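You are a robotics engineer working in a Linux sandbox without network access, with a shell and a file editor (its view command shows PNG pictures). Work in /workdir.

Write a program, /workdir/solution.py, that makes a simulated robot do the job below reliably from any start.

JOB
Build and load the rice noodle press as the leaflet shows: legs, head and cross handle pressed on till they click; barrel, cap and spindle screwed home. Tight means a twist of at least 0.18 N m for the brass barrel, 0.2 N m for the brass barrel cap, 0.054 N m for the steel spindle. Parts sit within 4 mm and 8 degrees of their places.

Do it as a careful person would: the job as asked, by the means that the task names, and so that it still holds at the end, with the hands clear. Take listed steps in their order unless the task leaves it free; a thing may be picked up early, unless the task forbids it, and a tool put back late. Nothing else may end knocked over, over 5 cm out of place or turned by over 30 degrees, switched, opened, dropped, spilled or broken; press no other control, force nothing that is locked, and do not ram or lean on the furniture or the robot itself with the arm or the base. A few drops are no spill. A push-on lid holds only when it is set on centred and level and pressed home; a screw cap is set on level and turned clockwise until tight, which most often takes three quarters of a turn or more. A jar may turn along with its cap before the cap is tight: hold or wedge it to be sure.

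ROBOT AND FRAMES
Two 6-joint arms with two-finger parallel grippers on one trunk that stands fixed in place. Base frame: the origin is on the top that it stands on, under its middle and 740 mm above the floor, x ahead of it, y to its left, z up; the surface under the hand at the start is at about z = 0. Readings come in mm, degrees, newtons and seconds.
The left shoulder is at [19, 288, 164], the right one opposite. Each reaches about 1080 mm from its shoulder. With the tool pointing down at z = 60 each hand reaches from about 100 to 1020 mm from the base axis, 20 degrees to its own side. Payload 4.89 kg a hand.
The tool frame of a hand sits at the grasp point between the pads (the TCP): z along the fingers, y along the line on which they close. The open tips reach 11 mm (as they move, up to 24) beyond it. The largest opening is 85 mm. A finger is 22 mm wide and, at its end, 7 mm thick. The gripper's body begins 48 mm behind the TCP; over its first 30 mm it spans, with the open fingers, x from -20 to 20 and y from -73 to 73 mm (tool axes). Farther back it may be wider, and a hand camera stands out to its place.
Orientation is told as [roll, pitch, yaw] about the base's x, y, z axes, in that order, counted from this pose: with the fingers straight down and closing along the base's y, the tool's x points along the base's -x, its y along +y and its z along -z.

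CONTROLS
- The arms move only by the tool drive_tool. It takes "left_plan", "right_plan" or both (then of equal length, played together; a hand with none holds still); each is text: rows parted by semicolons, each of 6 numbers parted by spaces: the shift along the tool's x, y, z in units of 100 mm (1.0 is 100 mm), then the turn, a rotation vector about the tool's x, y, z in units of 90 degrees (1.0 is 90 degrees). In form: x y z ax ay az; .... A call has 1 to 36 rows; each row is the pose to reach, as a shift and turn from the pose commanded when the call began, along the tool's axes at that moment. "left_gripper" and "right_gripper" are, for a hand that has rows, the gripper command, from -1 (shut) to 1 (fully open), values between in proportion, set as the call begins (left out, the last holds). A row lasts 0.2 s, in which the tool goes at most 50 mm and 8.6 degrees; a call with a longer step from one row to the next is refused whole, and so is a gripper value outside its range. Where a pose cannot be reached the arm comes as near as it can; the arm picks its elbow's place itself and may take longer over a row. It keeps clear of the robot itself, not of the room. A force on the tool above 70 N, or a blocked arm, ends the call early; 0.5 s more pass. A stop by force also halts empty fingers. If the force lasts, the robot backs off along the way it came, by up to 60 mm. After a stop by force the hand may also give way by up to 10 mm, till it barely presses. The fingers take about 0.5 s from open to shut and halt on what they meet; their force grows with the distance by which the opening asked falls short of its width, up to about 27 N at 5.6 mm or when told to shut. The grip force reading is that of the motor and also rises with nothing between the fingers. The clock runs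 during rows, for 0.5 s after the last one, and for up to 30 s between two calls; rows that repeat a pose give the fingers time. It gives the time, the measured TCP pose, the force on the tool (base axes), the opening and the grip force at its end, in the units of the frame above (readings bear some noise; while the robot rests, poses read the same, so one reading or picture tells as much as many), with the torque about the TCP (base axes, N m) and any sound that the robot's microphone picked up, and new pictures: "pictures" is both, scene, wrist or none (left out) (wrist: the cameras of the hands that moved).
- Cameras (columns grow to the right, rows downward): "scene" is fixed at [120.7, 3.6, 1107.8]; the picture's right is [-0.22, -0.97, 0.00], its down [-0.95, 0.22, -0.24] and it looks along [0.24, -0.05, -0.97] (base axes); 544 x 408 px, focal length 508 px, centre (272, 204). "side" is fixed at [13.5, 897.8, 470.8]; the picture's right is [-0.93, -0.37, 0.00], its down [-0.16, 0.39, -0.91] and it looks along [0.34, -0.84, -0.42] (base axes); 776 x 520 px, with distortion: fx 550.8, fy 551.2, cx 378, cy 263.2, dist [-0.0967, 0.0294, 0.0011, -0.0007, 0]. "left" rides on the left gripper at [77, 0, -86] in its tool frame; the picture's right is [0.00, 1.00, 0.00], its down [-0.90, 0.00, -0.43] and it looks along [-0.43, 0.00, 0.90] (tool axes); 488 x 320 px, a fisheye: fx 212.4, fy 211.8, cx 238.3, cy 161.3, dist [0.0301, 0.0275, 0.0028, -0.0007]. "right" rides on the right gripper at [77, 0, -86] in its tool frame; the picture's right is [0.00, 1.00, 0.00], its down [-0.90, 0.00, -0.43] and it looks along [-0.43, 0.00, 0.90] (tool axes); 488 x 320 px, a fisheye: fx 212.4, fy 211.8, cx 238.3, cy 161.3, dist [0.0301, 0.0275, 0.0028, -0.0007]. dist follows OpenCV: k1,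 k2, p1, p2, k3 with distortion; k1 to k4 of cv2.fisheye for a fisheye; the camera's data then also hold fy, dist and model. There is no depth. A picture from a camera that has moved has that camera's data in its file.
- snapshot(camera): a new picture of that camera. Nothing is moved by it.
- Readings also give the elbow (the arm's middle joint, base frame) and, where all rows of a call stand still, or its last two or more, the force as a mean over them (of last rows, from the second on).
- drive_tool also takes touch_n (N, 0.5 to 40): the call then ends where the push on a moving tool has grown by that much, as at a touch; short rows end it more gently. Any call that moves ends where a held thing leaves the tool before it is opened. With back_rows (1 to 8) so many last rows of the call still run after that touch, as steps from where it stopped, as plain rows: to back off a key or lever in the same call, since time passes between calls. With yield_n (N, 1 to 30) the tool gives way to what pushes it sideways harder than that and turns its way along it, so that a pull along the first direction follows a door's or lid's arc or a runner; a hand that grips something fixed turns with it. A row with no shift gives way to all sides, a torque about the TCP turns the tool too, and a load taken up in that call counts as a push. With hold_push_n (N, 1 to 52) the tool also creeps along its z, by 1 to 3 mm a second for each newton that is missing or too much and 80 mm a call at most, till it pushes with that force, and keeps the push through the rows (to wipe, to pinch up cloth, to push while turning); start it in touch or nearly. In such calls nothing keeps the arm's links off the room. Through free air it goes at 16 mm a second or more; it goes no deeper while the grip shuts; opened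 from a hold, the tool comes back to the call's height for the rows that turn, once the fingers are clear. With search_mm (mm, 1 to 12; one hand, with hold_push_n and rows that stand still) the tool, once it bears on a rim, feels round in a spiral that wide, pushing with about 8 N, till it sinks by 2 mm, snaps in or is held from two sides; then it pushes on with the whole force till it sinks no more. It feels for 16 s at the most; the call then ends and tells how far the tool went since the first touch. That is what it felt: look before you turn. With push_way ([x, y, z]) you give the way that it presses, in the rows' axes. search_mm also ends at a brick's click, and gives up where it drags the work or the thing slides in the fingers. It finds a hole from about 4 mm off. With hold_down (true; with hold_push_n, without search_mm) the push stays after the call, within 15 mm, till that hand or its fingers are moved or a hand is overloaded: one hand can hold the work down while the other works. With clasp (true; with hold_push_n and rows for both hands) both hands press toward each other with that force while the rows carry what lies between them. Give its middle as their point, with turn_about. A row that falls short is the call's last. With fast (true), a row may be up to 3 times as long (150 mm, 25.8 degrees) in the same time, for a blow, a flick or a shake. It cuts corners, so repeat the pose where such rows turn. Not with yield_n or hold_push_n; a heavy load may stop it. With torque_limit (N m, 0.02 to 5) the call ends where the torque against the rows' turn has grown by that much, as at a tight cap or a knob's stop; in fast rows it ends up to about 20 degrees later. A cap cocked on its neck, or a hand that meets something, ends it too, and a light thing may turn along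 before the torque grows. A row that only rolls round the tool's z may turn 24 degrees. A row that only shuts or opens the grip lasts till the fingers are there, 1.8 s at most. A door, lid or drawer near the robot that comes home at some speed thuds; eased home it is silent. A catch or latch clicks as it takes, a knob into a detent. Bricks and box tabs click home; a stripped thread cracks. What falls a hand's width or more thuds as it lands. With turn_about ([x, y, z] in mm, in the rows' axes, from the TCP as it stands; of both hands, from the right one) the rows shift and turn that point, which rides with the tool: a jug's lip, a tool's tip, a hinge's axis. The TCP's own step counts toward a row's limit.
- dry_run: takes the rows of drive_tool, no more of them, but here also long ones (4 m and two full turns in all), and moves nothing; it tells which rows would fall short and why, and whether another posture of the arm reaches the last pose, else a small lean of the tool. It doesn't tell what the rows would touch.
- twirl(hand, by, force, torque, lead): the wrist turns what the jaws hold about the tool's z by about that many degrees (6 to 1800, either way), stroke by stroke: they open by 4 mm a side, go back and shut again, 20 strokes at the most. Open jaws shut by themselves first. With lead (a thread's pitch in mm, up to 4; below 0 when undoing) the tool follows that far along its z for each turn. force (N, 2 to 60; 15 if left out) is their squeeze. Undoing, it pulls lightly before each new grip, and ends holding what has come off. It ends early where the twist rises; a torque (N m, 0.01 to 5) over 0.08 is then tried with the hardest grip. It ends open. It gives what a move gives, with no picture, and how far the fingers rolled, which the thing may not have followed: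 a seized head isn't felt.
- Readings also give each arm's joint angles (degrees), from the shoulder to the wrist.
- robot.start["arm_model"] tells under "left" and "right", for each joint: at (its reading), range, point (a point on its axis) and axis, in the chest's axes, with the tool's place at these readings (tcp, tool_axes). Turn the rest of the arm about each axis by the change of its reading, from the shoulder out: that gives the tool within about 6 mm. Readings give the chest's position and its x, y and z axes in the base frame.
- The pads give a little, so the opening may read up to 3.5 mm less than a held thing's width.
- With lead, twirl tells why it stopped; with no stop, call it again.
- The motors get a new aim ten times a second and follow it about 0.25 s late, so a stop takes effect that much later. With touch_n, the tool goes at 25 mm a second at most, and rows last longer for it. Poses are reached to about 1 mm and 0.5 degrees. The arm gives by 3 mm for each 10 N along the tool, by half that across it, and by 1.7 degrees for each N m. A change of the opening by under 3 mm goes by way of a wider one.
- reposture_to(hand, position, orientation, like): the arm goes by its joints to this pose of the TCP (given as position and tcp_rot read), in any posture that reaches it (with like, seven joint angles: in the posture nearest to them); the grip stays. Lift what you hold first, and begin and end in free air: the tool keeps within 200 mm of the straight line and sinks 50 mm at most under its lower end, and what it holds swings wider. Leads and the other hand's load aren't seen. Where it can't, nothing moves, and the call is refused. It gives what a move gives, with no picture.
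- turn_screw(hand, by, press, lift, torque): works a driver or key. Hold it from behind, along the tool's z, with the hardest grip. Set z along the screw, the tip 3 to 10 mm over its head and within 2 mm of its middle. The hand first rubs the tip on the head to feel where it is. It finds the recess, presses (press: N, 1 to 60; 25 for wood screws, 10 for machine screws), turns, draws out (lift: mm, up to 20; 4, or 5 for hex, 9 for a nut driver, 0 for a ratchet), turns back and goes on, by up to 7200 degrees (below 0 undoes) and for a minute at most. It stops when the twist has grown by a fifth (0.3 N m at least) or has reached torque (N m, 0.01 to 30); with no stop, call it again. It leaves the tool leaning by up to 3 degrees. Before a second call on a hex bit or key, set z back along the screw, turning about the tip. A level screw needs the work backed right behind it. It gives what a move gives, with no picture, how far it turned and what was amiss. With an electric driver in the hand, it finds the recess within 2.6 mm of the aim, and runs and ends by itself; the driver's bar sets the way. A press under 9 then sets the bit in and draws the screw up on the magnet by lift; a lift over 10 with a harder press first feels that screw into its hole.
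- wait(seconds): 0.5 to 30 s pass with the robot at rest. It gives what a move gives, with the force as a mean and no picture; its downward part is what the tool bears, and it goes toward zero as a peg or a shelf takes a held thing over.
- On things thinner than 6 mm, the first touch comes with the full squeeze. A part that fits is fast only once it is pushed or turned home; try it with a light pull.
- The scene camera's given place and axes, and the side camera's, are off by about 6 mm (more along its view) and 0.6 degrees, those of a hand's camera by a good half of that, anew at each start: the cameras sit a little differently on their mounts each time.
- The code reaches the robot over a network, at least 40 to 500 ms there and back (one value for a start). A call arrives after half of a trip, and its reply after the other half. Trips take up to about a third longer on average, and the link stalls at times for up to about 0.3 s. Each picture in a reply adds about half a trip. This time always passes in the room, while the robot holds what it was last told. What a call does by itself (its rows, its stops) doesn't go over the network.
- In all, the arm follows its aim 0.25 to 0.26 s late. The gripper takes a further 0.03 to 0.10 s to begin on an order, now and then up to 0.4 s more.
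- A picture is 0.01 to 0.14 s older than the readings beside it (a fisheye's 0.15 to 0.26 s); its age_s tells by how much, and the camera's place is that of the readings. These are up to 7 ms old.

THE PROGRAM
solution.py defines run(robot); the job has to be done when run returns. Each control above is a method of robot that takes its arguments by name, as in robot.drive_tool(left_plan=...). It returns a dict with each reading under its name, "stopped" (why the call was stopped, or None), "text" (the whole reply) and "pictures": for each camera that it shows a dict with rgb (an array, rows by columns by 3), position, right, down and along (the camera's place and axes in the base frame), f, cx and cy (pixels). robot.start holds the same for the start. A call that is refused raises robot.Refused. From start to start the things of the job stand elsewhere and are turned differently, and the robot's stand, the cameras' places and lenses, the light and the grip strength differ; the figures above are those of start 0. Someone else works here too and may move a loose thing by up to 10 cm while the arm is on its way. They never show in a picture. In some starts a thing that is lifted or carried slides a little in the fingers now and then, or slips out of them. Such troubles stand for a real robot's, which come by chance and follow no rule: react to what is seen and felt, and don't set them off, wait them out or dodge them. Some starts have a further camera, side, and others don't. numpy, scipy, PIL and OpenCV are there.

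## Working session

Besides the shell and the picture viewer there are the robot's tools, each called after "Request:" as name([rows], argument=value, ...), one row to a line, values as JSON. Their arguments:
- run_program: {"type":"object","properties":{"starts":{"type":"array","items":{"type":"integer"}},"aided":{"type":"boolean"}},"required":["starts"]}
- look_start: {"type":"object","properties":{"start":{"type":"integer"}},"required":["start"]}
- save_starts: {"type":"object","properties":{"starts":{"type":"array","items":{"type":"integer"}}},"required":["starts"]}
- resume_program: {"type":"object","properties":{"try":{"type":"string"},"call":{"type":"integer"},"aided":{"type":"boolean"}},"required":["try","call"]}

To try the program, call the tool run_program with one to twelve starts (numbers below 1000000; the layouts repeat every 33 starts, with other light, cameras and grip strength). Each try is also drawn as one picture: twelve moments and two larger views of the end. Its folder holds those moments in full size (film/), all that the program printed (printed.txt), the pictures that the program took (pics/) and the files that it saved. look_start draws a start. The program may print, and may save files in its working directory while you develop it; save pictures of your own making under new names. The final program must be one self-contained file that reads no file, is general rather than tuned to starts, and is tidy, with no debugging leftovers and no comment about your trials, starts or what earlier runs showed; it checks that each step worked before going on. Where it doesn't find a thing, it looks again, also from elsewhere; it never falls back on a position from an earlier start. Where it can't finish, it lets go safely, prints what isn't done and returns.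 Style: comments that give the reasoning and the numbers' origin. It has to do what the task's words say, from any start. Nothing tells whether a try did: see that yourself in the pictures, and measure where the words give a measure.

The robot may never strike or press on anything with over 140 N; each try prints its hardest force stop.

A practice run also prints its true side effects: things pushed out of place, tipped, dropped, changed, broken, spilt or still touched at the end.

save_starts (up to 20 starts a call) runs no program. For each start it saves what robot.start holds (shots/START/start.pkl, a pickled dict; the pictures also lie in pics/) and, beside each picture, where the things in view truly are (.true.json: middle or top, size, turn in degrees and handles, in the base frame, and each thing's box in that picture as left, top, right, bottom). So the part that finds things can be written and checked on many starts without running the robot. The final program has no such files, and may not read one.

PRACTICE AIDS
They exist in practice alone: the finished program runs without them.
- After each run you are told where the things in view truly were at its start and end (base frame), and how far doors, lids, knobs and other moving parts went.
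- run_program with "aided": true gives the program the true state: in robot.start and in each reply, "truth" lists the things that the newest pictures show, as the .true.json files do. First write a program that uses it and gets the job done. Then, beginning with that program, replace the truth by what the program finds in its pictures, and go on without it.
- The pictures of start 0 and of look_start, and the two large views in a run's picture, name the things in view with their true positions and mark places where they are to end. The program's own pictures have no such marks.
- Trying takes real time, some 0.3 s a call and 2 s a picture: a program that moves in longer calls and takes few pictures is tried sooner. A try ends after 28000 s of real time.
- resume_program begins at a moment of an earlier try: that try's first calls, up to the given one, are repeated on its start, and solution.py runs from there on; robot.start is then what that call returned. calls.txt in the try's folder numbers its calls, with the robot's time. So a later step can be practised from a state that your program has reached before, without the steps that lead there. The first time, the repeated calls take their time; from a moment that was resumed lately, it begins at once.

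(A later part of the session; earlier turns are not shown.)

```bash
cd /workdir && ls && wc -l src/*.py dev/*.py && ls runs | tail -30
```

```text
dev
pics
runs
shots
solution.py
src
start0
truth.py
   218 src/s1_geometry.py
   221 src/s2_shapes.py
   416 src/s3_vision.py
   327 src/s4_motion.py
   201 src/s5_planning.py
   644 src/s6_job.py
    30 dev/base0.py
    40 dev/cam.py
    47 dev/colors.py
    18 dev/crops.py
    32 dev/dims.py
    59 dev/ds.py
    54 dev/kin.py
    14 dev/lint.py
    31 dev/main_click.py
    56 dev/main_click2.py
    38 dev/main_data.py
    72 dev/main_dev.py
    19 dev/main_dry.py
    34 dev/main_mech1.py
     9 dev/main_mech2.py
    23 dev/main_mech3.py
    15 dev/mont.py
    33 dev/plan_test.py
    97 dev/pre.py
    21 dev/presses.py
    35 dev/rv.py
    13 dev/snd.py
     8 dev/survey_test.py
  2825 total
029_start0
029_start1
029_start11
029_start14
029_start2
029_start20
029_start22
029_start24
029_start28
029_start3
029_start30
029_start8
030_start0
030_start1
030_start13
030_start14
030_start18
030_start2
030_start22
030_start24
030_start28
030_start3
030_start30
030_start8
031_start12
031_start14
031_start15
031_start20
031_start27
031_start6
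```

```bash
cd /workdir && cat src/s1_geometry.py src/s2_shapes.py
```

```text
"""Builds and loads the rice noodle press in the order of its leaflet.

Lengths are mm, angles degrees, poses 4 x 4 matrices in the base frame. The parts are found and
measured with the two hand cameras, since the fixed cameras may stand anywhere.
"""
import contextlib
import itertools
import re
from collections import namedtuple

import cv2
import numpy as np
from scipy import ndimage
from scipy.sparse import csgraph
from scipy.spatial.transform import Rotation

X, Y, Z = np.eye(3)
SIDES = ("left", "right")


class Trouble(Exception):
    """A step has not worked; the text tells how."""


class Slipped(Trouble):
    """A part has left the fingers."""


class Lost(Trouble):
    """A thing has been looked for everywhere in vain."""


# ---------------------------------------------------------------------------------- geometry

def unit(v):
    return v / (np.linalg.norm(v, axis=-1, keepdims=True) + 1e-12)


def dot(a, b):
    return (a * b).sum(-1)


def shift(*v):
    pose = np.eye(4)
    pose[:3, 3] = v[0] if len(v) == 1 else v
    return pose


def turn(vector):
    pose = np.eye(4)
    pose[:3, :3] = Rotation.from_rotvec(vector, degrees=True).as_matrix()
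    return pose


def turn_of(pose):
    return Rotation.from_matrix(pose[:3, :3]).as_rotvec(degrees=True)


def inverse(pose):
    out = np.eye(4)
    out[:3, :3] = pose[:3, :3].T
    out[:3, 3] = -pose[:3, :3].T @ pose[:3, 3]
    return out


def apply(pose, points):
    return np.asarray(points, float) @ pose[:3, :3].T + pose[:3, 3]


def angle_between(a, b):
    return np.degrees(np.arccos(np.clip(unit(a) @ unit(b), -1, 1)))


def tilt_of(pose):
    return angle_between(pose[:3, 2], Z)


def yaw_of(pose):
    return np.degrees(np.arctan2(pose[1, 0], pose[0, 0]))


def wrap(angle, period=360.0):
    return (angle + period / 2) % period - period / 2


def heading(angle):
    angle = np.radians(angle)
    return np.stack([np.cos(angle), np.sin(angle), 0 * angle], -1)


def gap(a, b):
    return np.linalg.norm(a[:3, 3] - b[:3, 3])


def turn_between(a, b):
    return np.linalg.norm(turn_of(inverse(a) @ b))


def blend(a, b, share):
    pose = a @ turn(turn_of(inverse(a) @ b) * share)
    pose[:3, 3] = a[:3, 3] + (b[:3, 3] - a[:3, 3]) * share
    return pose


DOWN = turn(180 * Y)  # the tool's axes at roll, pitch and yaw 0


def tool_pose(position, roll=0.0, pitch=0.0, yaw=0.0):
    return shift(position) @ turn(yaw * Z) @ turn(pitch * Y) @ turn(roll * X) @ DOWN


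# ---------------------------------------------------------------------------------- the arms

# The right arm's chain as start["arm_model"] gives it; the left arm is its mirror image.
SHOULDER = np.array([60.0, -420.0, 164.0])
UPPER_ARM, FOREARM, OFFSET, WRIST, TOOL, FOOT_RADIUS = 425.0, 392.0, 134.0, 100.0, 242.0, 76.0
MIRROR = {"right": np.ones(3), "left": np.array([1.0, -1.0, 1.0])}
# Joint ranges less a few degrees. The elbow stops at 156, as dry_run refuses 159, and at 12 and
# the second wrist joint at 25 and 155 to stay off the poses where the arm could flip.
JOINT_LOW = np.array([-165.0, -90.0, 12.0, -60.0, 25.0, -170.0])
JOINT_HIGH = np.array([165.0, 108.0, 156.0, 267.0, 155.0, 170.0])


def chain(side, joints):
    """Tool poses and link capsules (start, end, radius) for rows of six joint angles."""
    swing, lift, bend, pitch, yaw, roll = np.radians(np.atleast_2d(joints)).T[:, :, None]
    ahead = np.cos(swing) * X + np.sin(swing) * Y
    aside = np.cos(swing) * Y - np.sin(swing) * X

    def leaning(angle):
        return np.sin(angle) * ahead + np.cos(angle) * Z

    shoulder = SHOULDER + 0 * ahead
    elbow = shoulder + UPPER_ARM * leaning(lift)
    wrist = elbow + FOREARM * leaning(lift + bend)
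    link = leaning(lift + bend - pitch + np.pi / 2)
    centre = wrist + OFFSET * aside + WRIST * link
    z = aside * np.cos(yaw) - leaning(lift + bend - pitch) * np.sin(yaw)
    x = -link * np.cos(roll) - np.cross(z, link) * np.sin(roll)
    flip = MIRROR[side]
    tool = np.zeros((len(z), 4, 4))
    tool[:, :3, 0], tool[:, :3, 2], tool[:, :3, 3] = x * flip, z * flip, (centre + TOOL * z) * flip
    tool[:, :3, 1], tool[:, 3, 3] = np.cross(tool[:, :3, 2], tool[:, :3, 0]), 1
    links = [  # the housings and tubes of this kind of arm, from the foot to the flange
        (shoulder - 150 * Z, shoulder - 140 * Z, FOOT_RADIUS),
        (shoulder - 100 * Z, shoulder + 20 * Z, 60),
        (shoulder + 38 * aside, shoulder + 158 * aside, 60),
        (shoulder + 138 * aside, elbow + 138 * aside, 52),
        (elbow + 5 * aside, elbow + 147 * aside, 60), (elbow + 7 * aside, wrist + 7 * aside, 40),
        (wrist - 13 * aside, wrist + OFFSET * aside, 42),
        (wrist + OFFSET * aside - 10 * link, centre + 10 * link, 42),
        (centre - 20 * z, centre + 130 * z, 42)]
    return tool, [(a * flip, b * flip, radius) for a, b, radius in links]


def solve_arm(side, pose):
    """Joint angles for a tool pose in the posture that the arms start in, or None."""
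    x, z, tcp = (pose[:3, k] * MIRROR[side] for k in (0, 2, 3))
    centre = tcp - TOOL * z - SHOULDER
    reach = np.hypot(centre[0], centre[1])
    if reach < OFFSET + 10:
        return None
    swing = np.degrees(np.arctan2(centre[1], centre[0]) - np.arcsin(OFFSET / reach))
    ahead, aside = heading(swing), heading(swing + 90)
    lean = np.arctan2(-z @ ahead, -z[2])
    link = ahead * np.cos(lean) - Z * np.sin(lean)
    out, up = (centre - WRIST * link) @ ahead, (centre - WRIST * link)[2]
    cosine = (out ** 2 + up ** 2 - UPPER_ARM ** 2 - FOREARM ** 2) / (2 * UPPER_ARM * FOREARM)
    if abs(cosine) > 1:
        return None
    bend = np.arccos(cosine)
    lift = np.arctan2(out, up) - np.arctan2(FOREARM * np.sin(bend), UPPER_ARM + FOREARM * cosine)
    roll = np.arctan2(x @ np.cross(link, z), -x @ link)
    joints = np.r_[swing, np.degrees([lift, bend, lift + bend - lean, np.arccos(z @ aside), roll])]
    return joints if np.all((joints >= JOINT_LOW) & (joints <= JOINT_HIGH)) else None


FULL_OPEN = 85.0


def tip_reach(opening):
    """How far the finger tips lie beyond the TCP: 11 mm open, 24 mm shut, on 57 mm links."""
    return np.sqrt(57.0 ** 2 - (opening / 2 - 5) ** 2) - 32.5


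def hand_spheres(opening):
    """The gripper and its camera as spheres (x, y, z, radius) in the tool frame."""
    tip, half = tip_reach(opening), opening / 2
    spheres = [(0, 0, -100, 40), (80, 0, -100, 21), (55, 0, -115, 12)]
    for sign in (-1, 1):
        spheres += [(x, sign * (half + 3.5), tip - back, 3.5)
                    for x in (-7.5, 0, 7.5) for back in (3.5, 10, 17, 24, 31)]
        spheres += [(x, sign * (half + 8), tip - 40, 9) for x in (-5, 5)]
        spheres += [(x, sign * (half + 12), tip - 54, 14) for x in (-5, 5)]
        spheres += [(0, sign * (0.6 * half + 28), tip - 72, 20), (0, sign * 22, -72, 24),
                    (8, sign * 12, -65, 14)]
    return np.array(spheres, float)


def link_spheres(links):
    """Capsules as rows of spheres: centres (poses, spheres, 3) and radii."""
    centres, radii = [], []
    for start, end, radius in links:
        count = int(np.linalg.norm(end[0] - start[0]) / radius) + 2
        centres.append(start[:, None] + (end - start)[:, None] * np.linspace(0, 1, count)[:, None])
        radii += [radius] * count
    return np.concatenate(centres, 1), np.array(radii, float)


def capsule_distance(points, start, end, radius):
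    run, offset = end - start, points - start
    share = np.clip((offset * run).sum(-1) / ((run * run).sum(-1) + 1e-9), 0, 1)
    return np.linalg.norm(offset - share[..., None] * run, axis=-1) - radius


def box_distance(points, low, high):
    over = np.maximum(low - points, points - high)
    return np.linalg.norm(np.maximum(over, 0), axis=-1) + np.minimum(over.max(-1), 0)


# ---------------------------------------------------------------------------------- shapes

class Lathe:
    """A turned body; its profile (radius, height) runs from the foot outward, up and back in."""

    def __init__(self, colour, profile, pose=np.eye(4), bevel=0.5):
        self.colour, self.pose, self.back, self.bevel = colour, pose, inverse(pose), bevel
        corners = np.array(profile, float)
        runs = np.roll(corners, -1, 0) - corners
        normals = unit(runs[:, ::-1] * (1, -1))
        off_axis = corners[:, 0] > 0
        faces = off_axis | np.roll(off_axis, -1)
        self.starts, self.runs, self.normals = corners[faces], runs[faces], normals[faces]
        self.corners, self.after = corners[off_axis], normals[off_axis]
        self.before = np.roll(normals, 1, 0)[off_axis]
        radius = corners[:, 0].max()
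        self.low = np.array([-radius, -radius, corners[:, 1].min()])
        self.high = np.array([radius, radius, corners[:, 1].max()])

    def distance(self, points):
        flat = np.stack([np.hypot(points[:, 0], points[:, 1]), points[:, 2]], -1)
        offset = flat[:, None] - self.starts
        share = np.clip((offset * self.runs).sum(-1) / (self.runs ** 2).sum(-1), 0, 1)
        distance = np.linalg.norm(offset - share[..., None] * self.runs, axis=-1).min(1)
        level = offset[..., 1] / np.where(self.runs[:, 1] == 0, 1e-9, self.runs[:, 1])
        crossed = (level >= 0) & (level < 1) & (offset[..., 0] < level * self.runs[:, 0])
        return np.where(crossed.sum(1) % 2, -distance, distance)

    def first_hit(self, eye, rays):
        """Where each ray eye + t * ray first meets a face, as t."""
        (r0, z0), (dr, dz) = self.starts.T, self.runs.T
        flat = dz == 0
        slope = dr / np.where(flat, 1, dz)
        near, grow = r0 + slope * (eye[2] - z0), slope * rays[:, 2:]
        a = (rays[:, :2] ** 2).sum(1, keepdims=True) - grow ** 2 + 1e-9
        b = rays[:, :2] @ eye[:2, None] - near * grow
        square = b * b - a * (eye[:2] @ eye[:2] - near ** 2)
        first = np.full(a.shape, np.inf)
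        for sign in (-1, 1):
            t = np.where(flat, (z0 - eye[2]) / (rays[:, 2:] + 1e-9),
                         (sign * np.sqrt(np.abs(square)) - b) / a)
            radius = np.hypot(eye[0] + t * rays[:, :1], eye[1] + t * rays[:, 1:2])
            share = np.where(flat, radius - r0, eye[2] + t * rays[:, 2:] - z0) / np.where(flat, dr, dz)
            met = (flat | (square > 0)) & (share >= 0) & (share <= 1) & (t > 0)
            first = np.where(met, np.minimum(first, t), first)
        return first.min(1)

    def edges(self, eye, step):
        """Rows of point, tangent and the normals of the two faces: rims and silhouettes."""
        rows = []
        for (r, z), before, after in zip(self.corners, self.before, self.after):
            out = heading(np.linspace(0, 360, max(8, int(2 * np.pi * r / step)), endpoint=False))
            rows.append([r * out + z * Z, np.cross(out, Z),
                         before[0] * out + before[1] * Z, after[0] * out + after[1] * Z])
        for start, run, normal in zip(self.starts, self.runs, self.normals):
            length = np.hypot(*run)
            facing = normal @ (start - (0, eye[2])) / (normal[0] * np.hypot(*eye[:2]) + 1e-9)
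            if abs(facing) < 1 and normal[0] > 0 and length > 1.5 * step:
                count = int(length / step)
                r, z = (start + (np.arange(count)[:, None] + 0.5) / count * run).T[:, :, None]
                for sign in (-1, 1):
                    angle = np.degrees(np.arctan2(eye[1], eye[0]) + sign * np.arccos(facing))
                    out = heading(np.full(count, angle))
                    face = normal[0] * out + normal[1] * Z
                    rows.append([r * out + z * Z, (run[0] * out + run[1] * Z) / length, face, face])
        return np.concatenate(rows, 1)


class Block:
    def __init__(self, colour, low, high, pose=np.eye(4), bevel=0.5):
        self.colour, self.pose, self.back, self.bevel = colour, pose, inverse(pose), bevel
        self.low, self.high = np.array(low, float), np.array(high, float)

    def distance(self, points):
        return box_distance(points, self.low, self.high)

    def first_hit(self, eye, rays):
        ends = np.array([self.low - eye, self.high - eye])[:, None] / (rays + 1e-9)
        enter, leave = ends.min(0).max(1), ends.max(0).min(1)
        return np.where((enter < leave) & (enter > 0), enter, np.inf)

    def edges(self, eye, step):
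        rows, middle, half = [], (self.low + self.high) / 2, (self.high - self.low) / 2
        for k, one, two in itertools.product(range(3), (-1, 1), (-1, 1)):
            along, first, second = np.roll(np.eye(3), -k, 0)
            count = int(2 * half[k] / step) + 1
            spread = (2 * np.arange(count)[:, None] + 1) / count - 1
            points = middle + half * (spread * along + one * first + two * second)
            rows.append(np.broadcast_arrays(points, one * two * along, one * first, two * second))
        return np.concatenate(rows, 1)


def rod(colour, radius, low, high, pose=np.eye(4), bevel=0.5):
    return Lathe(colour, [(0, low), (radius, low), (radius, high), (0, high)], pose, bevel)


def tube(colour, inner, outer, low, high, pose=np.eye(4), bevel=0.5):
    return Lathe(colour, [(inner, low), (outer, low), (outer, high), (inner, high)], pose, bevel)


# The kit's parts, measured in hand-camera pictures and with the fingers. Each has its origin in
# the middle of its foot and z upward as it stands in the finished press.
LEG_CIRCLE = 72.0
SPOKES = [turn(angle * Z) for angle in (0, 120, 240)]
SOCKETS = [spoke @ shift(LEG_CIRCLE, 0, 0) for spoke in SPOKES]
HOLDERS = [shift(90, y, 0) for y in (-90, -20, 50)]
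DISC_POST, HANDLE_POST = shift(-90, 90, 0), shift(-5, -55, 0) @ turn(90 * Z)
LEAFLET_SLOPE = 63.0
SHAPES = {
    "base": [rod("green", 94, 0, 10, bevel=0.8)]
    + [tube("green", 5.9, 12.2, 10, 21, socket) for socket in SOCKETS],
    "leg": [Lathe("pale", [(0, 0), (4.5, 0), (4.5, 10), (8.5, 10), (8.5, 63.5), (4.1, 63.5),
                           (4.1, 72), (0, 72)])],
    "dish": [Lathe("pale", [(0, 0), (35.5, 0), (47.4, 18.6), (35, 1.9), (0, 1.9)], bevel=0)],
    "head": [Lathe("green", [(20.3, 0), (30, 0), (30, 23), (26.4, 23), (26.4, 7), (20.3, 7)], bevel=1)]
    + [tube("green", 4.9, 11.7, 3, 9, socket) for socket in SOCKETS]
    + [Block("green", (29, -7.7, 3.5), (63, 7.7, 8.7), spoke) for spoke in SPOKES],
    "disc": [rod("brass", 25.1, 0, 6, bevel=0.8)],
    "barrel": [tube("brass", 21.9, 25.1, 0, 68)],
    "dough": [rod("pale", 18.2, 0, 34, bevel=4.5)],
    "piston": [rod("brown", 20.3, 0, 26, bevel=1.3)],
    "cap": [Lathe("brass", [(26, 0), (30, 0), (30, 13), (11, 13), (11, 22), (5.3, 22), (5.3, 9),
                            (26, 9)], bevel=0.8)],
    "spindle": [Lathe("pale", [(0, 0), (4.3, 0), (4.3, 39.7), (11.4, 39.7), (11.4, 54.3), (4.1, 54.3),
                               (4.1, 64), (0, 64)])],
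    "handle": [Lathe("brass", [(4.5, 0), (10.9, 0), (10.9, 15.6), (0, 15.6), (0, 10), (4.5, 10)], bevel=1.5)]
    + [Lathe("brown", [(0, 10), (4.5, 10), (4.5, 17), (6.6, 22), (6.6, 55), (0, 55)],
             shift(0, 0, 9) @ turn(way * Y), 2) for way in (-90, 90)],
    "left board": [Block("board", (-130.2, -150.2, 1.5), (130.2, 150.2, 12), bevel=1.5)]
    + [tube("brown", 5, 12.3, 12, 24, holder) for holder in HOLDERS],
    "right board": [Block("board", (-130.2, -130.2, 1.5), (130.2, 130.2, 12), bevel=1.5),
                    rod("brown", 15, 12, 20, DISC_POST), rod("brown", 4, 12, 19, HANDLE_POST),
                    tube("brown", 5, 12, 12, 34, shift(85, -40, 0))],
    "leaflet": [Block("pale", (0, -210, -2), (297, 210, 0), turn(-LEAFLET_SLOPE * Y), 0)],
}


FIXTURES = ("base", "left board", "right board", "leaflet")
FLAT = np.diag([20, 20, 0.3, 0.3, 0.3, 20])  # the play of a thing that stands on a known level
LOOSE = np.diag([20, 20, 8, 12, 12, 20])


class Thing:
    """A part of the kit, a board or the leaflet, at the pose where it was last seen."""

    def __init__(self, kind, pose):
        self.kind, self.pose, self.solids = kind, pose, SHAPES[kind]
        corners = np.vstack([apply(s.pose, list(itertools.product(*zip(s.low, s.high))))
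                             for s in self.solids])
        self.low, self.high = corners.min(0), corners.max(0)
        self.radius = np.linalg.norm(self.high - self.low) / 2
        self.score = self.weight = 0.0  # how well the pictures bear the pose out
        self.play = FLAT
        self.views = []  # those that show it where it is now
        self.inspected = False

    @property
    def centre(self):
        return apply(self.pose, (self.low + self.high) / 2 * (1 if self.kind == "leaflet" else Z))

    def surface(self, step):
        """Points along all rims and edges, about a step apart."""
        return np.vstack([apply(self.pose @ solid.pose, solid.edges(1e4 * X, step)[0])
                          for solid in self.solids])

    def distance(self, points, exact_within=30.0):
        """Signed distance from the surface; farther out, that from the bounding box."""
        local = apply(inverse(self.pose), points)
        distance = box_distance(local, self.low, self.high)
        near = distance < exact_within
        if near.any():
            distance[near] = np.min([s.distance(apply(s.back, local[near])) for s in self.solids], 0)
        return distance

    def first_hit(self, eye, rays):
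        first = np.full(len(rays), np.inf)
        for solid in self.solids:
            back = solid.back @ inverse(self.pose)
            start, turned = apply(back, eye), rays @ back[:3, :3].T
            middle = (solid.low + solid.high) / 2 - start
            near = np.linalg.norm(np.cross(unit(turned), middle), axis=1) \
                < np.linalg.norm(solid.high - solid.low) / 2
            if near.any():
                first[near] = np.minimum(first[near], solid.first_hit(start, turned[near]))
        return first

    def outline(self, eye, step):
        """The edges seen from the eye: points, outward directions square to the line of sight,
        tangents, whether each borders on the background, and the colour class inside."""
        rows, bevels, colours = [], [], []
        for solid in self.solids:
            pose = self.pose @ solid.pose
            edges = solid.edges(apply(inverse(pose), eye), step) @ pose[:3, :3].T
            edges[0] += pose[:3, 3]
            rows.append(edges)
            bevels += [solid.bevel] * edges.shape[1]
            colours += [CLASSES.index(solid.colour)] * edges.shape[1]
        points, tangents, first, second = np.concatenate(rows, 1)
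        sight = unit(eye - points)
        facing = np.array([dot(first, sight), dot(second, sight)])
        between = unit(first + second)
        out = np.cross(sight, tangents)
        across = np.linalg.norm(out, axis=1) > 0.2
        out = unit(out) * np.where(dot(out, between) < 0, -1, 1)[:, None]
        convex = dot(np.cross(first, second), tangents) > -1e-6
        contour = convex & (facing.min(0) < 1e-3)
        # An edge is rounded off; what shows of it is its silhouette, or the middle of the bend.
        rounded = np.where(contour[:, None], out, between) \
            - (first + second) / (1 + dot(first, second))[:, None]
        probes = points + 0.4 * between + 0.6 * sight
        points = points + (np.array(bevels) * convex)[:, None] * rounded
        keep = across & (facing.max(0) > -1e-3) & (contour | (dot(first, second) < 0.9))
        keep[keep] = self.first_hit(eye, probes[keep] - eye) > 1
        border = contour[keep] & np.isinf(self.first_hit(eye, (probes + 2 * out)[keep] - eye))
        return points[keep], out[keep], tangents[keep], border, np.array(colours)[keep]


def end_over_end(thing):
    return thing.pose @ shift(0, 0, thing.high[2]) @ turn(180 * X)
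```

```bash
cd /workdir && cat src/s3_vision.py
```

```text
# ---------------------------------------------------------------------------------- seeing

# Colour classes: mean and spread of log(R/G), log(B/G) and log(G), each less the table's value.
COLOURS = {
    "table": ((0.00, -0.01, -0.10), (0.035, 0.035, 0.35)),
    "board": ((0.37, -0.22, 0.00), (0.05, 0.05, 0.35)),
    "green": ((-0.16, -0.02, -0.55), (0.07, 0.05, 0.30)),
    "brass": ((0.42, -0.70, -0.20), (0.14, 0.22, 0.50)),
    "brown": ((0.49, -0.20, -0.55), (0.05, 0.07, 0.35)),
    "pale": ((0.19, 0.04, 0.10), (0.06, 0.07, 0.55)),
    "sheen": ((0.06, 0.01, 0.20), (0.035, 0.035, 0.25)),
    "dark": ((0.15, 0.03, -1.60), (0.08, 0.08, 0.35)),
}
CLASSES = list(COLOURS)
PIXEL = 1 / 212.0  # the angle that a pixel of a hand camera spans
FAINT_EDGE = 0.06  # relative change per pixel; the wood's grain and the noise give half of it
EDGE_NOISE = 1.5  # pixels; well over one edge's scatter, as neighbouring lines err alike


class Camera:
    """What is learnt about a hand camera: the error of its mount and the table's colour in it."""

    def __init__(self):
        self.error = np.eye(4)
        self.play = np.diag([4, 4, 4, 0.4, 0.4, 0.4])
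        self.table = None


class View:
    """One picture of a hand camera, with the robot's own shape as it stood."""

    def __init__(self, picture, camera, spheres):
        self.camera, self.picture = camera, picture
        self.given = shift(picture["position"])
        axes = np.array([picture[name] for name in ("right", "down", "along")], float).T
        self.given[:3, :3] = Rotation.from_matrix(axes).as_matrix()
        self.rgb = np.asarray(picture["rgb"], np.float32) + 6
        self.chances = None
        self.robot_depth = np.full(self.rgb.shape[:2], 9999, np.float32)
        depths = np.linalg.norm(spheres[:, :3] - self.eye, axis=1)
        columns, rows, _ = self.project(spheres[:, :3])
        for k in np.argsort(-depths):
            size = 1.08 * np.arcsin(min(1, spheres[k, 3] / depths[k])) / PIXEL
            cv2.circle(self.robot_depth, (int(columns[k]), int(rows[k])), int(size + 1), depths[k], -1)

    @property
    def pose(self):
        return self.given @ self.camera.error

    @property
    def eye(self):
        return self.pose[:3, 3]

    def project(self, points):
        """Pixel columns and rows, and whether they lie within the lens's image circle."""
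        x, y, z = np.moveaxis(apply(inverse(self.pose), points), -1, 0)
        lens, aside = self.picture, np.hypot(x, y) + 1e-9
        angle = np.minimum(np.arctan2(aside, z), 1.5)
        bent = angle * np.polyval([*lens["dist"][::-1], 1], angle ** 2) / aside
        column, row = lens["cx"] + lens["f"] * bent * x, lens["cy"] + lens["fy"] * bent * y
        height, width = self.rgb.shape[:2]
        inside = (angle < 1.09) & (abs(2 * column - width) < width - 6) \
            & (abs(2 * row - height) < height - 6)
        return column.astype(np.float32), row.astype(np.float32), inside

    def sample(self, image, points):
        column, row, inside = self.project(points)
        shape = (-1, column.shape[-1])
        values = cv2.remap(image, column.reshape(shape), row.reshape(shape), cv2.INTER_LINEAR,
                           borderMode=cv2.BORDER_REPLICATE)
        return values.reshape(column.shape + image.shape[2:]), inside

    def sees(self, points, things=()):
        """Which points lie in the picture, hidden neither by the robot nor by one of the things."""
        column, row, free = self.project(points)
        rays = points - self.eye
        length = np.linalg.norm(rays, axis=-1)
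        free[free] = self.robot_depth[row[free].astype(int), column[free].astype(int)] > length[free]
        for thing in things:
            if free.any():
                free[free] = thing.first_hit(self.eye, rays[free]) > 1 - 1.5 / length[free]
        return free

    def log_colours(self):
        red, green, blue = np.log(cv2.GaussianBlur(self.rgb, (0, 0), 0.7)).transpose(2, 0, 1)
        return np.dstack([red - green, blue - green, green])

    def bench_colours(self):
        x, y = np.meshgrid(np.arange(100, 700, 8.0), np.arange(-520, 460, 8.0))
        points = np.dstack([x, y, 0 * x])
        return self.sample(self.log_colours(), points)[0][self.sees(points)]

    def classes(self):
        """For each pixel, the chance of each colour class, out of 255."""
        if self.chances is None:
            bench, table = self.bench_colours(), self.camera.table.copy()
            same = bench[np.abs(bench - table)[:, :2].max(1) < 0.04]
            if len(same) > 100:
                table[2] = np.median(same[:, 2])
            colours = (self.log_colours() - table).astype(np.float32)
            odds = [(1 + (((colours - mean) / spread) ** 2).sum(-1) / 8) ** -5.5 / np.prod(spread)
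                    for mean, spread in np.array(list(COLOURS.values()), np.float32)]
            self.chances = (255 * np.array(odds) / (np.sum(odds, 0) + 1)).round().astype(np.uint8)
            # Where wood and green blur into each other, a thin pale seam arises.
            pale = self.chances[CLASSES.index("pale")]
            pale[:] = cv2.morphologyEx(pale, cv2.MORPH_OPEN, np.ones((3, 3)))
        return self.chances


def learn_table_colour(views):
    """The table is the largest even patch among the greener half of what lies on the bench."""
    colours = np.vstack([view.bench_colours() for view in views])
    greener = colours[colours[:, 0] < np.percentile(colours[:, 0], 50)][::7]
    alike = np.abs(greener[:, None, :2] - greener[::20, :2]).max(-1) < 0.025
    views[0].camera.table = np.median(greener[alike[:, alike.sum(0).argmax()]], 0)


class Scan:
    """How likely an edge is, on short lines across a thing's outline, out to reach pixels."""

    def __init__(self, thing, view, others, reach):
        scale = np.linalg.norm(thing.centre - view.eye) * PIXEL
        points, out, tangents, border, colours = thing.outline(
            view.eye, max(2.5 * scale, thing.radius / 25))
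        keep = view.sees(points, others)
        self.points, self.out, self.border = points[keep], out[keep], border[keep]
        self.thing, self.view, self.count, self.share = thing, view, keep.sum(), keep.mean()
        if not self.count:
            return
        self.scale = np.linalg.norm(self.points - view.eye, axis=1) * PIXEL
        self.offsets = np.arange(-reach, reach + 0.1, 0.5)
        across = self.scale[:, None] * self.out
        line = self.points[:, None] + across[:, None] * self.offsets[:, None]
        aside = (self.scale[:, None] * tangents[keep])[:, None]
        rgb, inside = view.sample(view.rgb, np.array([line - aside, line, line + aside]))
        rgb = rgb.mean(0)
        change = ndimage.gaussian_filter1d(rgb, 1.0, 1, 1) / ndimage.gaussian_filter1d(rgb, 8, 1)
        light = change.mean(-1)
        # A change of hue counts threefold, as a shadow's edge has none.
        edge = 2 * np.sqrt(light ** 2 + 9 * ((change - light[..., None]) ** 2).sum(-1)) + 1e-6
        crest = (edge / ndimage.maximum_filter1d(edge, 5, 1)) ** 12
        column, row, _ = view.project(line)
        own = ndimage.map_coordinates(view.classes(), np.broadcast_arrays(
            colours[keep][:, None], row, column), float, order=1, mode="nearest") / 255
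        self.contrast = ndimage.correlate1d(own, np.r_[[0.25] * 4, 0, 0, 0, [-0.25] * 4], 1)
        tint = np.where(self.border[:, None], 0.4 + 0.6 * np.clip(self.contrast, 0, 1), 0.6)
        self.odds = inside.all(0) * crest * tint * edge ** 2 / (edge ** 2 + FAINT_EDGE ** 2)

    def slopes(self, pivot):
        """How many pixels each line's edge moves for a mm of shift or a degree of turn."""
        turning = np.radians(np.cross(self.points - pivot, self.out))
        return np.hstack([self.out, turning]) / self.scale[:, None]

    def evidence(self, blur):
        """The log odds that the edge lies at each offset rather than anywhere on its line."""
        odds = ndimage.gaussian_filter1d(self.odds, 2 * blur, 1) + 0.03
        return np.log(odds / odds.mean(1, keepdims=True)) \
            + 0.5 * self.border[:, None] * self.contrast


def scans_of(thing, views, others, reach):
    near = [other for other in others if other is not thing
            and np.linalg.norm(other.centre - thing.centre) < other.radius + thing.radius + 80]
    scans = [Scan(thing, view, near, reach) for view in views]
    return [scan for scan in scans if scan.count > 5]


def moved(pose, pivot, step):
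    return shift(pivot + step[:3]) @ turn(step[3:]) @ shift(-pivot) @ pose


def rate(thing, views, others=()):
    """Sets the thing's score: the mean evidence along its outline, and its weight: their sum."""
    values = [scan.evidence(0.6)[:, len(scan.offsets) // 2] for scan in scans_of(thing, views, others, 7)]
    values = np.concatenate(values + [np.zeros(10)])
    thing.score, thing.weight = values.mean(), values.sum()
    return thing.score


def slide(thing, views, others, steps, reach=12):
    """Moves the thing by the one of the steps (shift, turn) that the pictures bear out best."""
    total = np.zeros(len(steps))
    for scan in scans_of(thing, views, others, reach):
        evidence = np.pad(scan.evidence(1.0), ((0, 0), (1, 1)))
        places = np.rint(2 * (scan.slopes(thing.centre) @ steps.T + reach) + 1).astype(int)
        total += np.take_along_axis(evidence, np.clip(places, 0, evidence.shape[1] - 1), 1).sum(0)
    thing.pose = moved(thing.pose, thing.centre, steps[total.argmax()])
    return total.max()


def grid(x=0, y=0, z=0, yaw=0, step=2.0):
    """Steps for slide, out to so many mm and degrees."""
    spans = [np.arange(-(span // step), span // step + 1) * step for span in (x, y, z, 0, 0, yaw)]
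    return np.array(list(itertools.product(*spans)))


def adjust(things, views, others=(), cameras=(), blurs=(2.0, 1.0, 0.6)):
    """Least squares on the edges for the things' poses and the cameras' mounts. Each line's edge
    is the mean of its odds under a bell that narrows from round to round. A thing's play, the
    spreads of its six freedoms as columns, says how far it may stray from where it began."""
    bodies = [*things, *cameras]
    begun = [body.error if body in cameras else body.pose for body in bodies]
    for blur in blurs:
        scans = [scan for thing in things
                 for scan in scans_of(thing, views, [*things, *others], 2 + 2.5 * blur)]
        if not scans:
            return
        slopes = np.zeros((sum(scan.count for scan in scans), len(bodies), 6))
        for scan, end in zip(scans, np.cumsum([scan.count for scan in scans])):
            rows, view = slice(end - scan.count, end), scan.view
            slopes[rows, bodies.index(scan.thing)] = scan.slopes(scan.thing.centre)
            if view.camera in cameras:
                slopes[rows, bodies.index(view.camera)] = \
                    -scan.slopes(view.eye) @ np.kron(np.eye(2), view.pose[:3, :3])
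        slopes = slopes.reshape(len(slopes), -1)
        odds, offsets = np.vstack([scan.odds for scan in scans]), scans[0].offsets
        strayed, spread = [], np.zeros((6 * len(bodies),) * 2)
        for k, (body, first) in enumerate(zip(bodies, begun)):
            if body in cameras:
                strayed += [*body.error[:3, 3], *turn_of(body.error)]
            else:
                change = body.pose @ inverse(first)
                strayed += [*body.centre - apply(inverse(change), body.centre), *turn_of(change)]
            spread[6 * k:6 * k + 6, 6 * k:6 * k + 6] = body.play @ body.play.T + 1e-6 * np.eye(6)
        stiffness, step = np.linalg.inv(spread), np.zeros(6 * len(bodies))
        for width in np.geomspace(blur, 0.6 * blur + 0.15, 8):
            near = odds * np.exp(-0.5 * ((offsets - (slopes @ step)[:, None]) / width) ** 2)
            found = near.sum(1) + 1e-9
            weighted = slopes.T * (found / (found + 0.3)) / EDGE_NOISE ** 2
            step = np.linalg.solve(weighted @ slopes + stiffness,
                                   weighted @ (near @ offsets / found) - stiffness @ strayed)
        for body, part in zip(bodies, step.reshape(-1, 6)):
            if body in cameras:
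                body.error = body.error @ shift(part[:3]) @ turn(part[3:])
            else:
                body.pose = moved(body.pose, body.centre, part)


# ---------------------------------------------------------------------------------- finding

class Votes:
    """A grid of points over the bench, and how well the views agree on a colour at each."""

    def __init__(self, views, low, high, step):
        self.views, self.step = views, step
        x, y, self.heights = map(np.arange, low, high, (step, step, 1.5 * step))
        self.points = np.stack(np.meshgrid(self.heights, x, y, indexing="ij"), -1)[..., (1, 2, 0)]
        self.pixels = np.zeros((len(views), *self.points.shape[:3]), np.int32)  # 0 where unseen
        for (k, view), (level, points) in itertools.product(enumerate(views), enumerate(self.points)):
            column, row, _ = view.project(points)
            self.pixels[k, level] = view.sees(points) * (np.rint(row) * view.rgb.shape[1] + np.rint(column))

    def of(self, colour, known=()):
        """The votes for a colour. Pixels that the known things account for speak neither for nor
        against it. The geometric mean carves away what only one line of sight supports."""
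        rims = [apply(thing.pose @ solid.pose, solid.edges(1e4 * X, 6.0)[0])
                for thing in known for solid in thing.solids if solid.colour == colour]
        total, count = 0.5 * np.log(0.25), 0.5
        for view, pixels in zip(self.views, self.pixels):
            chances = view.classes()[CLASSES.index(colour)] / np.float32(255)
            for column, row, inside in map(view.project, rims):
                if inside.any():
                    hull = cv2.convexHull(np.c_[column, row].round().astype(np.int32))
                    cv2.polylines(cv2.fillConvexPoly(chances, hull, 0.1), [hull], True, 0.1, 4)
            logs = np.log(0.15 + chances).ravel()
            logs[0] = 0
            total, count = total + logs[pixels], count + (pixels > 0)
        return (np.exp(total / count) - 0.15).astype(np.float32)

    def match(self, thing, votes):
        """For each place on the bench: the votes inside the thing less those round it."""
        span = self.step * np.arange(-(thing.radius // self.step) - 4, thing.radius // self.step + 5)
        points = np.stack(np.meshgrid(self.heights, span, span, indexing="ij"), -1)[..., (1, 2, 0)]
        points[..., :2] += thing.centre[:2]
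        distance = thing.distance(points, 3.7 * self.step)
        inside = distance < 0.6 * self.step
        if thing.kind in ("leg", "spindle"):  # their sides mirror the bench; only the tops are pale
            inside[:-2] &= ~inside[2:]
        around = (distance > 1.7 * self.step) & (distance < 3.7 * self.step)
        around &= inside.any((1, 2), keepdims=True)
        pattern = inside / (inside.sum() + 1e-9) - around / (around.sum() + 1e-9)
        return sum(cv2.filter2D(votes[level], -1, pattern[level], borderType=cv2.BORDER_CONSTANT)
                   for level in np.flatnonzero(pattern.any((1, 2))))

    def seeds(self, kind, poses, allowed, known):
        """Things of that kind in one of the poses, shifted over the bench; best matches first."""
        things = [Thing(kind, pose) for pose in poses]
        votes = self.of(SHAPES[kind][-1 if kind == "handle" else 0].colour, known)
        matches = np.array([self.match(thing, votes) for thing in things]) * allowed
        for _ in range(10):
            k, i, j = np.unravel_index(matches.argmax(), matches.shape)
            if matches[k, i, j] < 0.04:
                return
            place = self.points[0, i, j]
            yield Thing(kind, shift((place - things[k].centre) * (X + Y)) @ poses[k])
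            alike = [angle_between(pose[:3, 2], poses[k][:3, 2]) < 40 for pose in poses]
            near = np.linalg.norm(self.points[0] - place, axis=-1) < 0.8 * things[k].radius
            matches *= 1 - np.outer(alike, near).reshape(matches.shape)


# How far a part leans with one side on a board's edge: 12 mm over most of its foot's width.
LEANS = {"dish": 16, "head": 7, "disc": 18, "barrel": 16, "dough": 25, "piston": 28, "cap": 16}
POST_LEVELS = {"disc": 20, "handle": 19, "leg": 14}
ROLLERS = ("barrel", "dough", "piston", "leg", "spindle")
# A true fit scores 0.5 to 1.4, one on some other thing 0.3 at the most.
FAIR_SCORE, POOR_SCORE = 0.4, 0.3


def levels_of(kind):
    return (0,) if kind in FIXTURES else {0, 12, POST_LEVELS.get(kind, 0)}


def lowest(thing):
    return thing.surface(4.0)[:, 2].min()


def resting_poses(kind, fallen=False):
    """The ways a thing can rest on the bench; one that has fallen may lie any way up."""
    if kind in FIXTURES:
        return [turn(yaw * Z) for yaw in ((0,) if kind == "base" else range(-24, 25, 4))]
    yaws = {"head": range(0, 120, 8), "handle": range(0, 180, 12)}.get(kind, (0,))
    turns = [turn(yaw * Z) for yaw in yaws]
    if fallen and kind in ("dish", "head", "cap", "handle", "spindle"):
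        turns += [upright @ turn(180 * X) for upright in turns]
    if kind in ROLLERS or kind == "handle" and fallen:
        # The spindle lies on its knob and its tip, 9 degrees off the level.
        turns += [turn(yaw * Z) @ turn((81 if kind == "spindle" else 90) * X)
                  for yaw in range(0, 360 if kind in ("spindle", "handle") else 180, 15)]
    return [shift(0, 0, level - lowest(Thing(kind, pose))) @ pose for pose in turns
            for level in (levels_of(kind) if tilt_of(pose) < 1 else (0, 12))]


def nearest_views(thing, views, count):
    probes = thing.centre + 0.4 * thing.radius * np.array([X, -X, Y, -Y, 0 * Z])
    views = [view for view in views if view.sees(probes).sum() >= 3]
    return sorted(views, key=lambda view: np.linalg.norm(view.eye - thing.centre))[:count]


def refine(thing, views, others, blurs=(2.0, 1.0, 0.6)):
    """Fits a thing on the bench. One that may stand flat there is fitted so, which is finer."""
    thing.play = FLAT if thing.kind in FIXTURES else LOOSE
    adjust([thing], views, others, blurs=blurs)
    rate(thing, views, others)
    if thing.kind in FIXTURES or tilt_of(thing.pose) > 25:
        return
    for level in sorted(levels_of(thing.kind), key=lambda level: abs(level - thing.pose[2, 3]))[:2]:
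        flat = Thing(thing.kind, shift(*thing.centre[:2], level) @ turn(yaw_of(thing.pose) * Z))
        adjust([flat], views, others, blurs=blurs[-2:])
        boards = [other for other in others if "board" in other.kind]
        sunk = level == 0 and any(b.distance(flat.surface(4.0)).min() < -2.5 for b in boards)
        borne = level == 0 or any(b.distance(flat.pose[None, :3, 3])[0] < 6 for b in boards)
        if borne and not sunk and rate(flat, views, others) > 0.8 * thing.score:
            thing.pose, thing.play, thing.score, thing.weight = flat.pose, FLAT, flat.score, flat.weight
            return


def variants(seed):
    """What the colours don't tell apart: the base's turn, a part's lean or which end is which."""
    steps = [0 * Z]
    if seed.kind == "base":
        steps = [yaw * Z for yaw in range(0, 120, 8)]
    elif seed.kind in LEANS and abs(seed.pose[2, 2]) > 0.9:
        steps += [LEANS[seed.kind] * heading(angle) for angle in range(0, 360, 45)]
    elif seed.kind in ROLLERS and abs(seed.pose[2, 2]) < 0.5:
        steps += [yaw * Z for yaw in (-12, 12) + (180,) * (seed.kind == "spindle")]
    return [Thing(seed.kind, moved(seed.pose, seed.centre, np.r_[0, 0, 0, step])) for step in steps]


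def plausible(thing, others):
    """Whether a thing rests on the bench, is in nothing else and is no picture on the leaflet."""
    points = thing.surface(4.0)
    for other in others:
        apart = np.linalg.norm(other.centre - thing.centre) / min(other.radius, thing.radius, 40)
        if (other.distance(points) < -4).mean() > 0.1 or apart < 0.7 and other.kind not in FIXTURES \
                or other.kind == "leaflet" and other.distance(thing.centre[None])[0] < 7:
            return False
    return -4 < points[:, 2].min() < 26


def fit_from(seed, views, others):
    """The best fit near a seed."""
    near, fixture = nearest_views(seed, views, 4), seed.kind in FIXTURES
    steps = grid(10, 10, 0, 4) if fixture else grid(6, 6, 6, 4 * (seed.kind in ("head", "handle")))
    tries = variants(seed)
    if seed.kind == "dish":  # a leaning bowl's votes are up to 20 mm off its middle
        for thing in tries:
            slide(thing, near[:2], others, grid(18, 18, 6, 0, 3.0), 22)
    tries = sorted(tries, key=lambda thing: -slide(thing, near[:2], others, steps))[:2]
    for thing in tries:
        refine(thing, near, others, (4.0,) * fixture + (2.0, 1.0, 0.6))
        thing.views = list(views)
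    return max(tries, key=lambda thing: thing.weight)


def find(kind, votes, others, allowed=True, fallen=False, least=FAIR_SCORE):
    """The thing of that kind that the views bear out best, or None. After a fair fit, only
    other postures at the same place are still tried."""
    best = None
    for seed in votes.seeds(kind, resting_poses(kind, fallen), allowed, others):
        fair = best is not None and best.score > least + 0.1
        if fair and (kind in FIXTURES or np.linalg.norm(seed.centre - best.centre) > 15):
            continue
        thing = fit_from(seed, votes.views, others)
        if thing.score > least and plausible(thing, others) and (not best or thing.weight > best.weight):
            best = thing
    return best


def table_edges(views):
    """The y of the table's right and left edges: where its colour ends along most of its depth."""
    votes = Votes(views, (130, -860, 0), (450, 860, 1), 5)
    green = np.percentile(votes.of("table")[0], 75, axis=0) > 0.3
    y = votes.points[0, 0, :, 1][ndimage.binary_opening(green, np.ones(4))]
    return y.min(initial=-520.0), y.max(initial=480.0)
```

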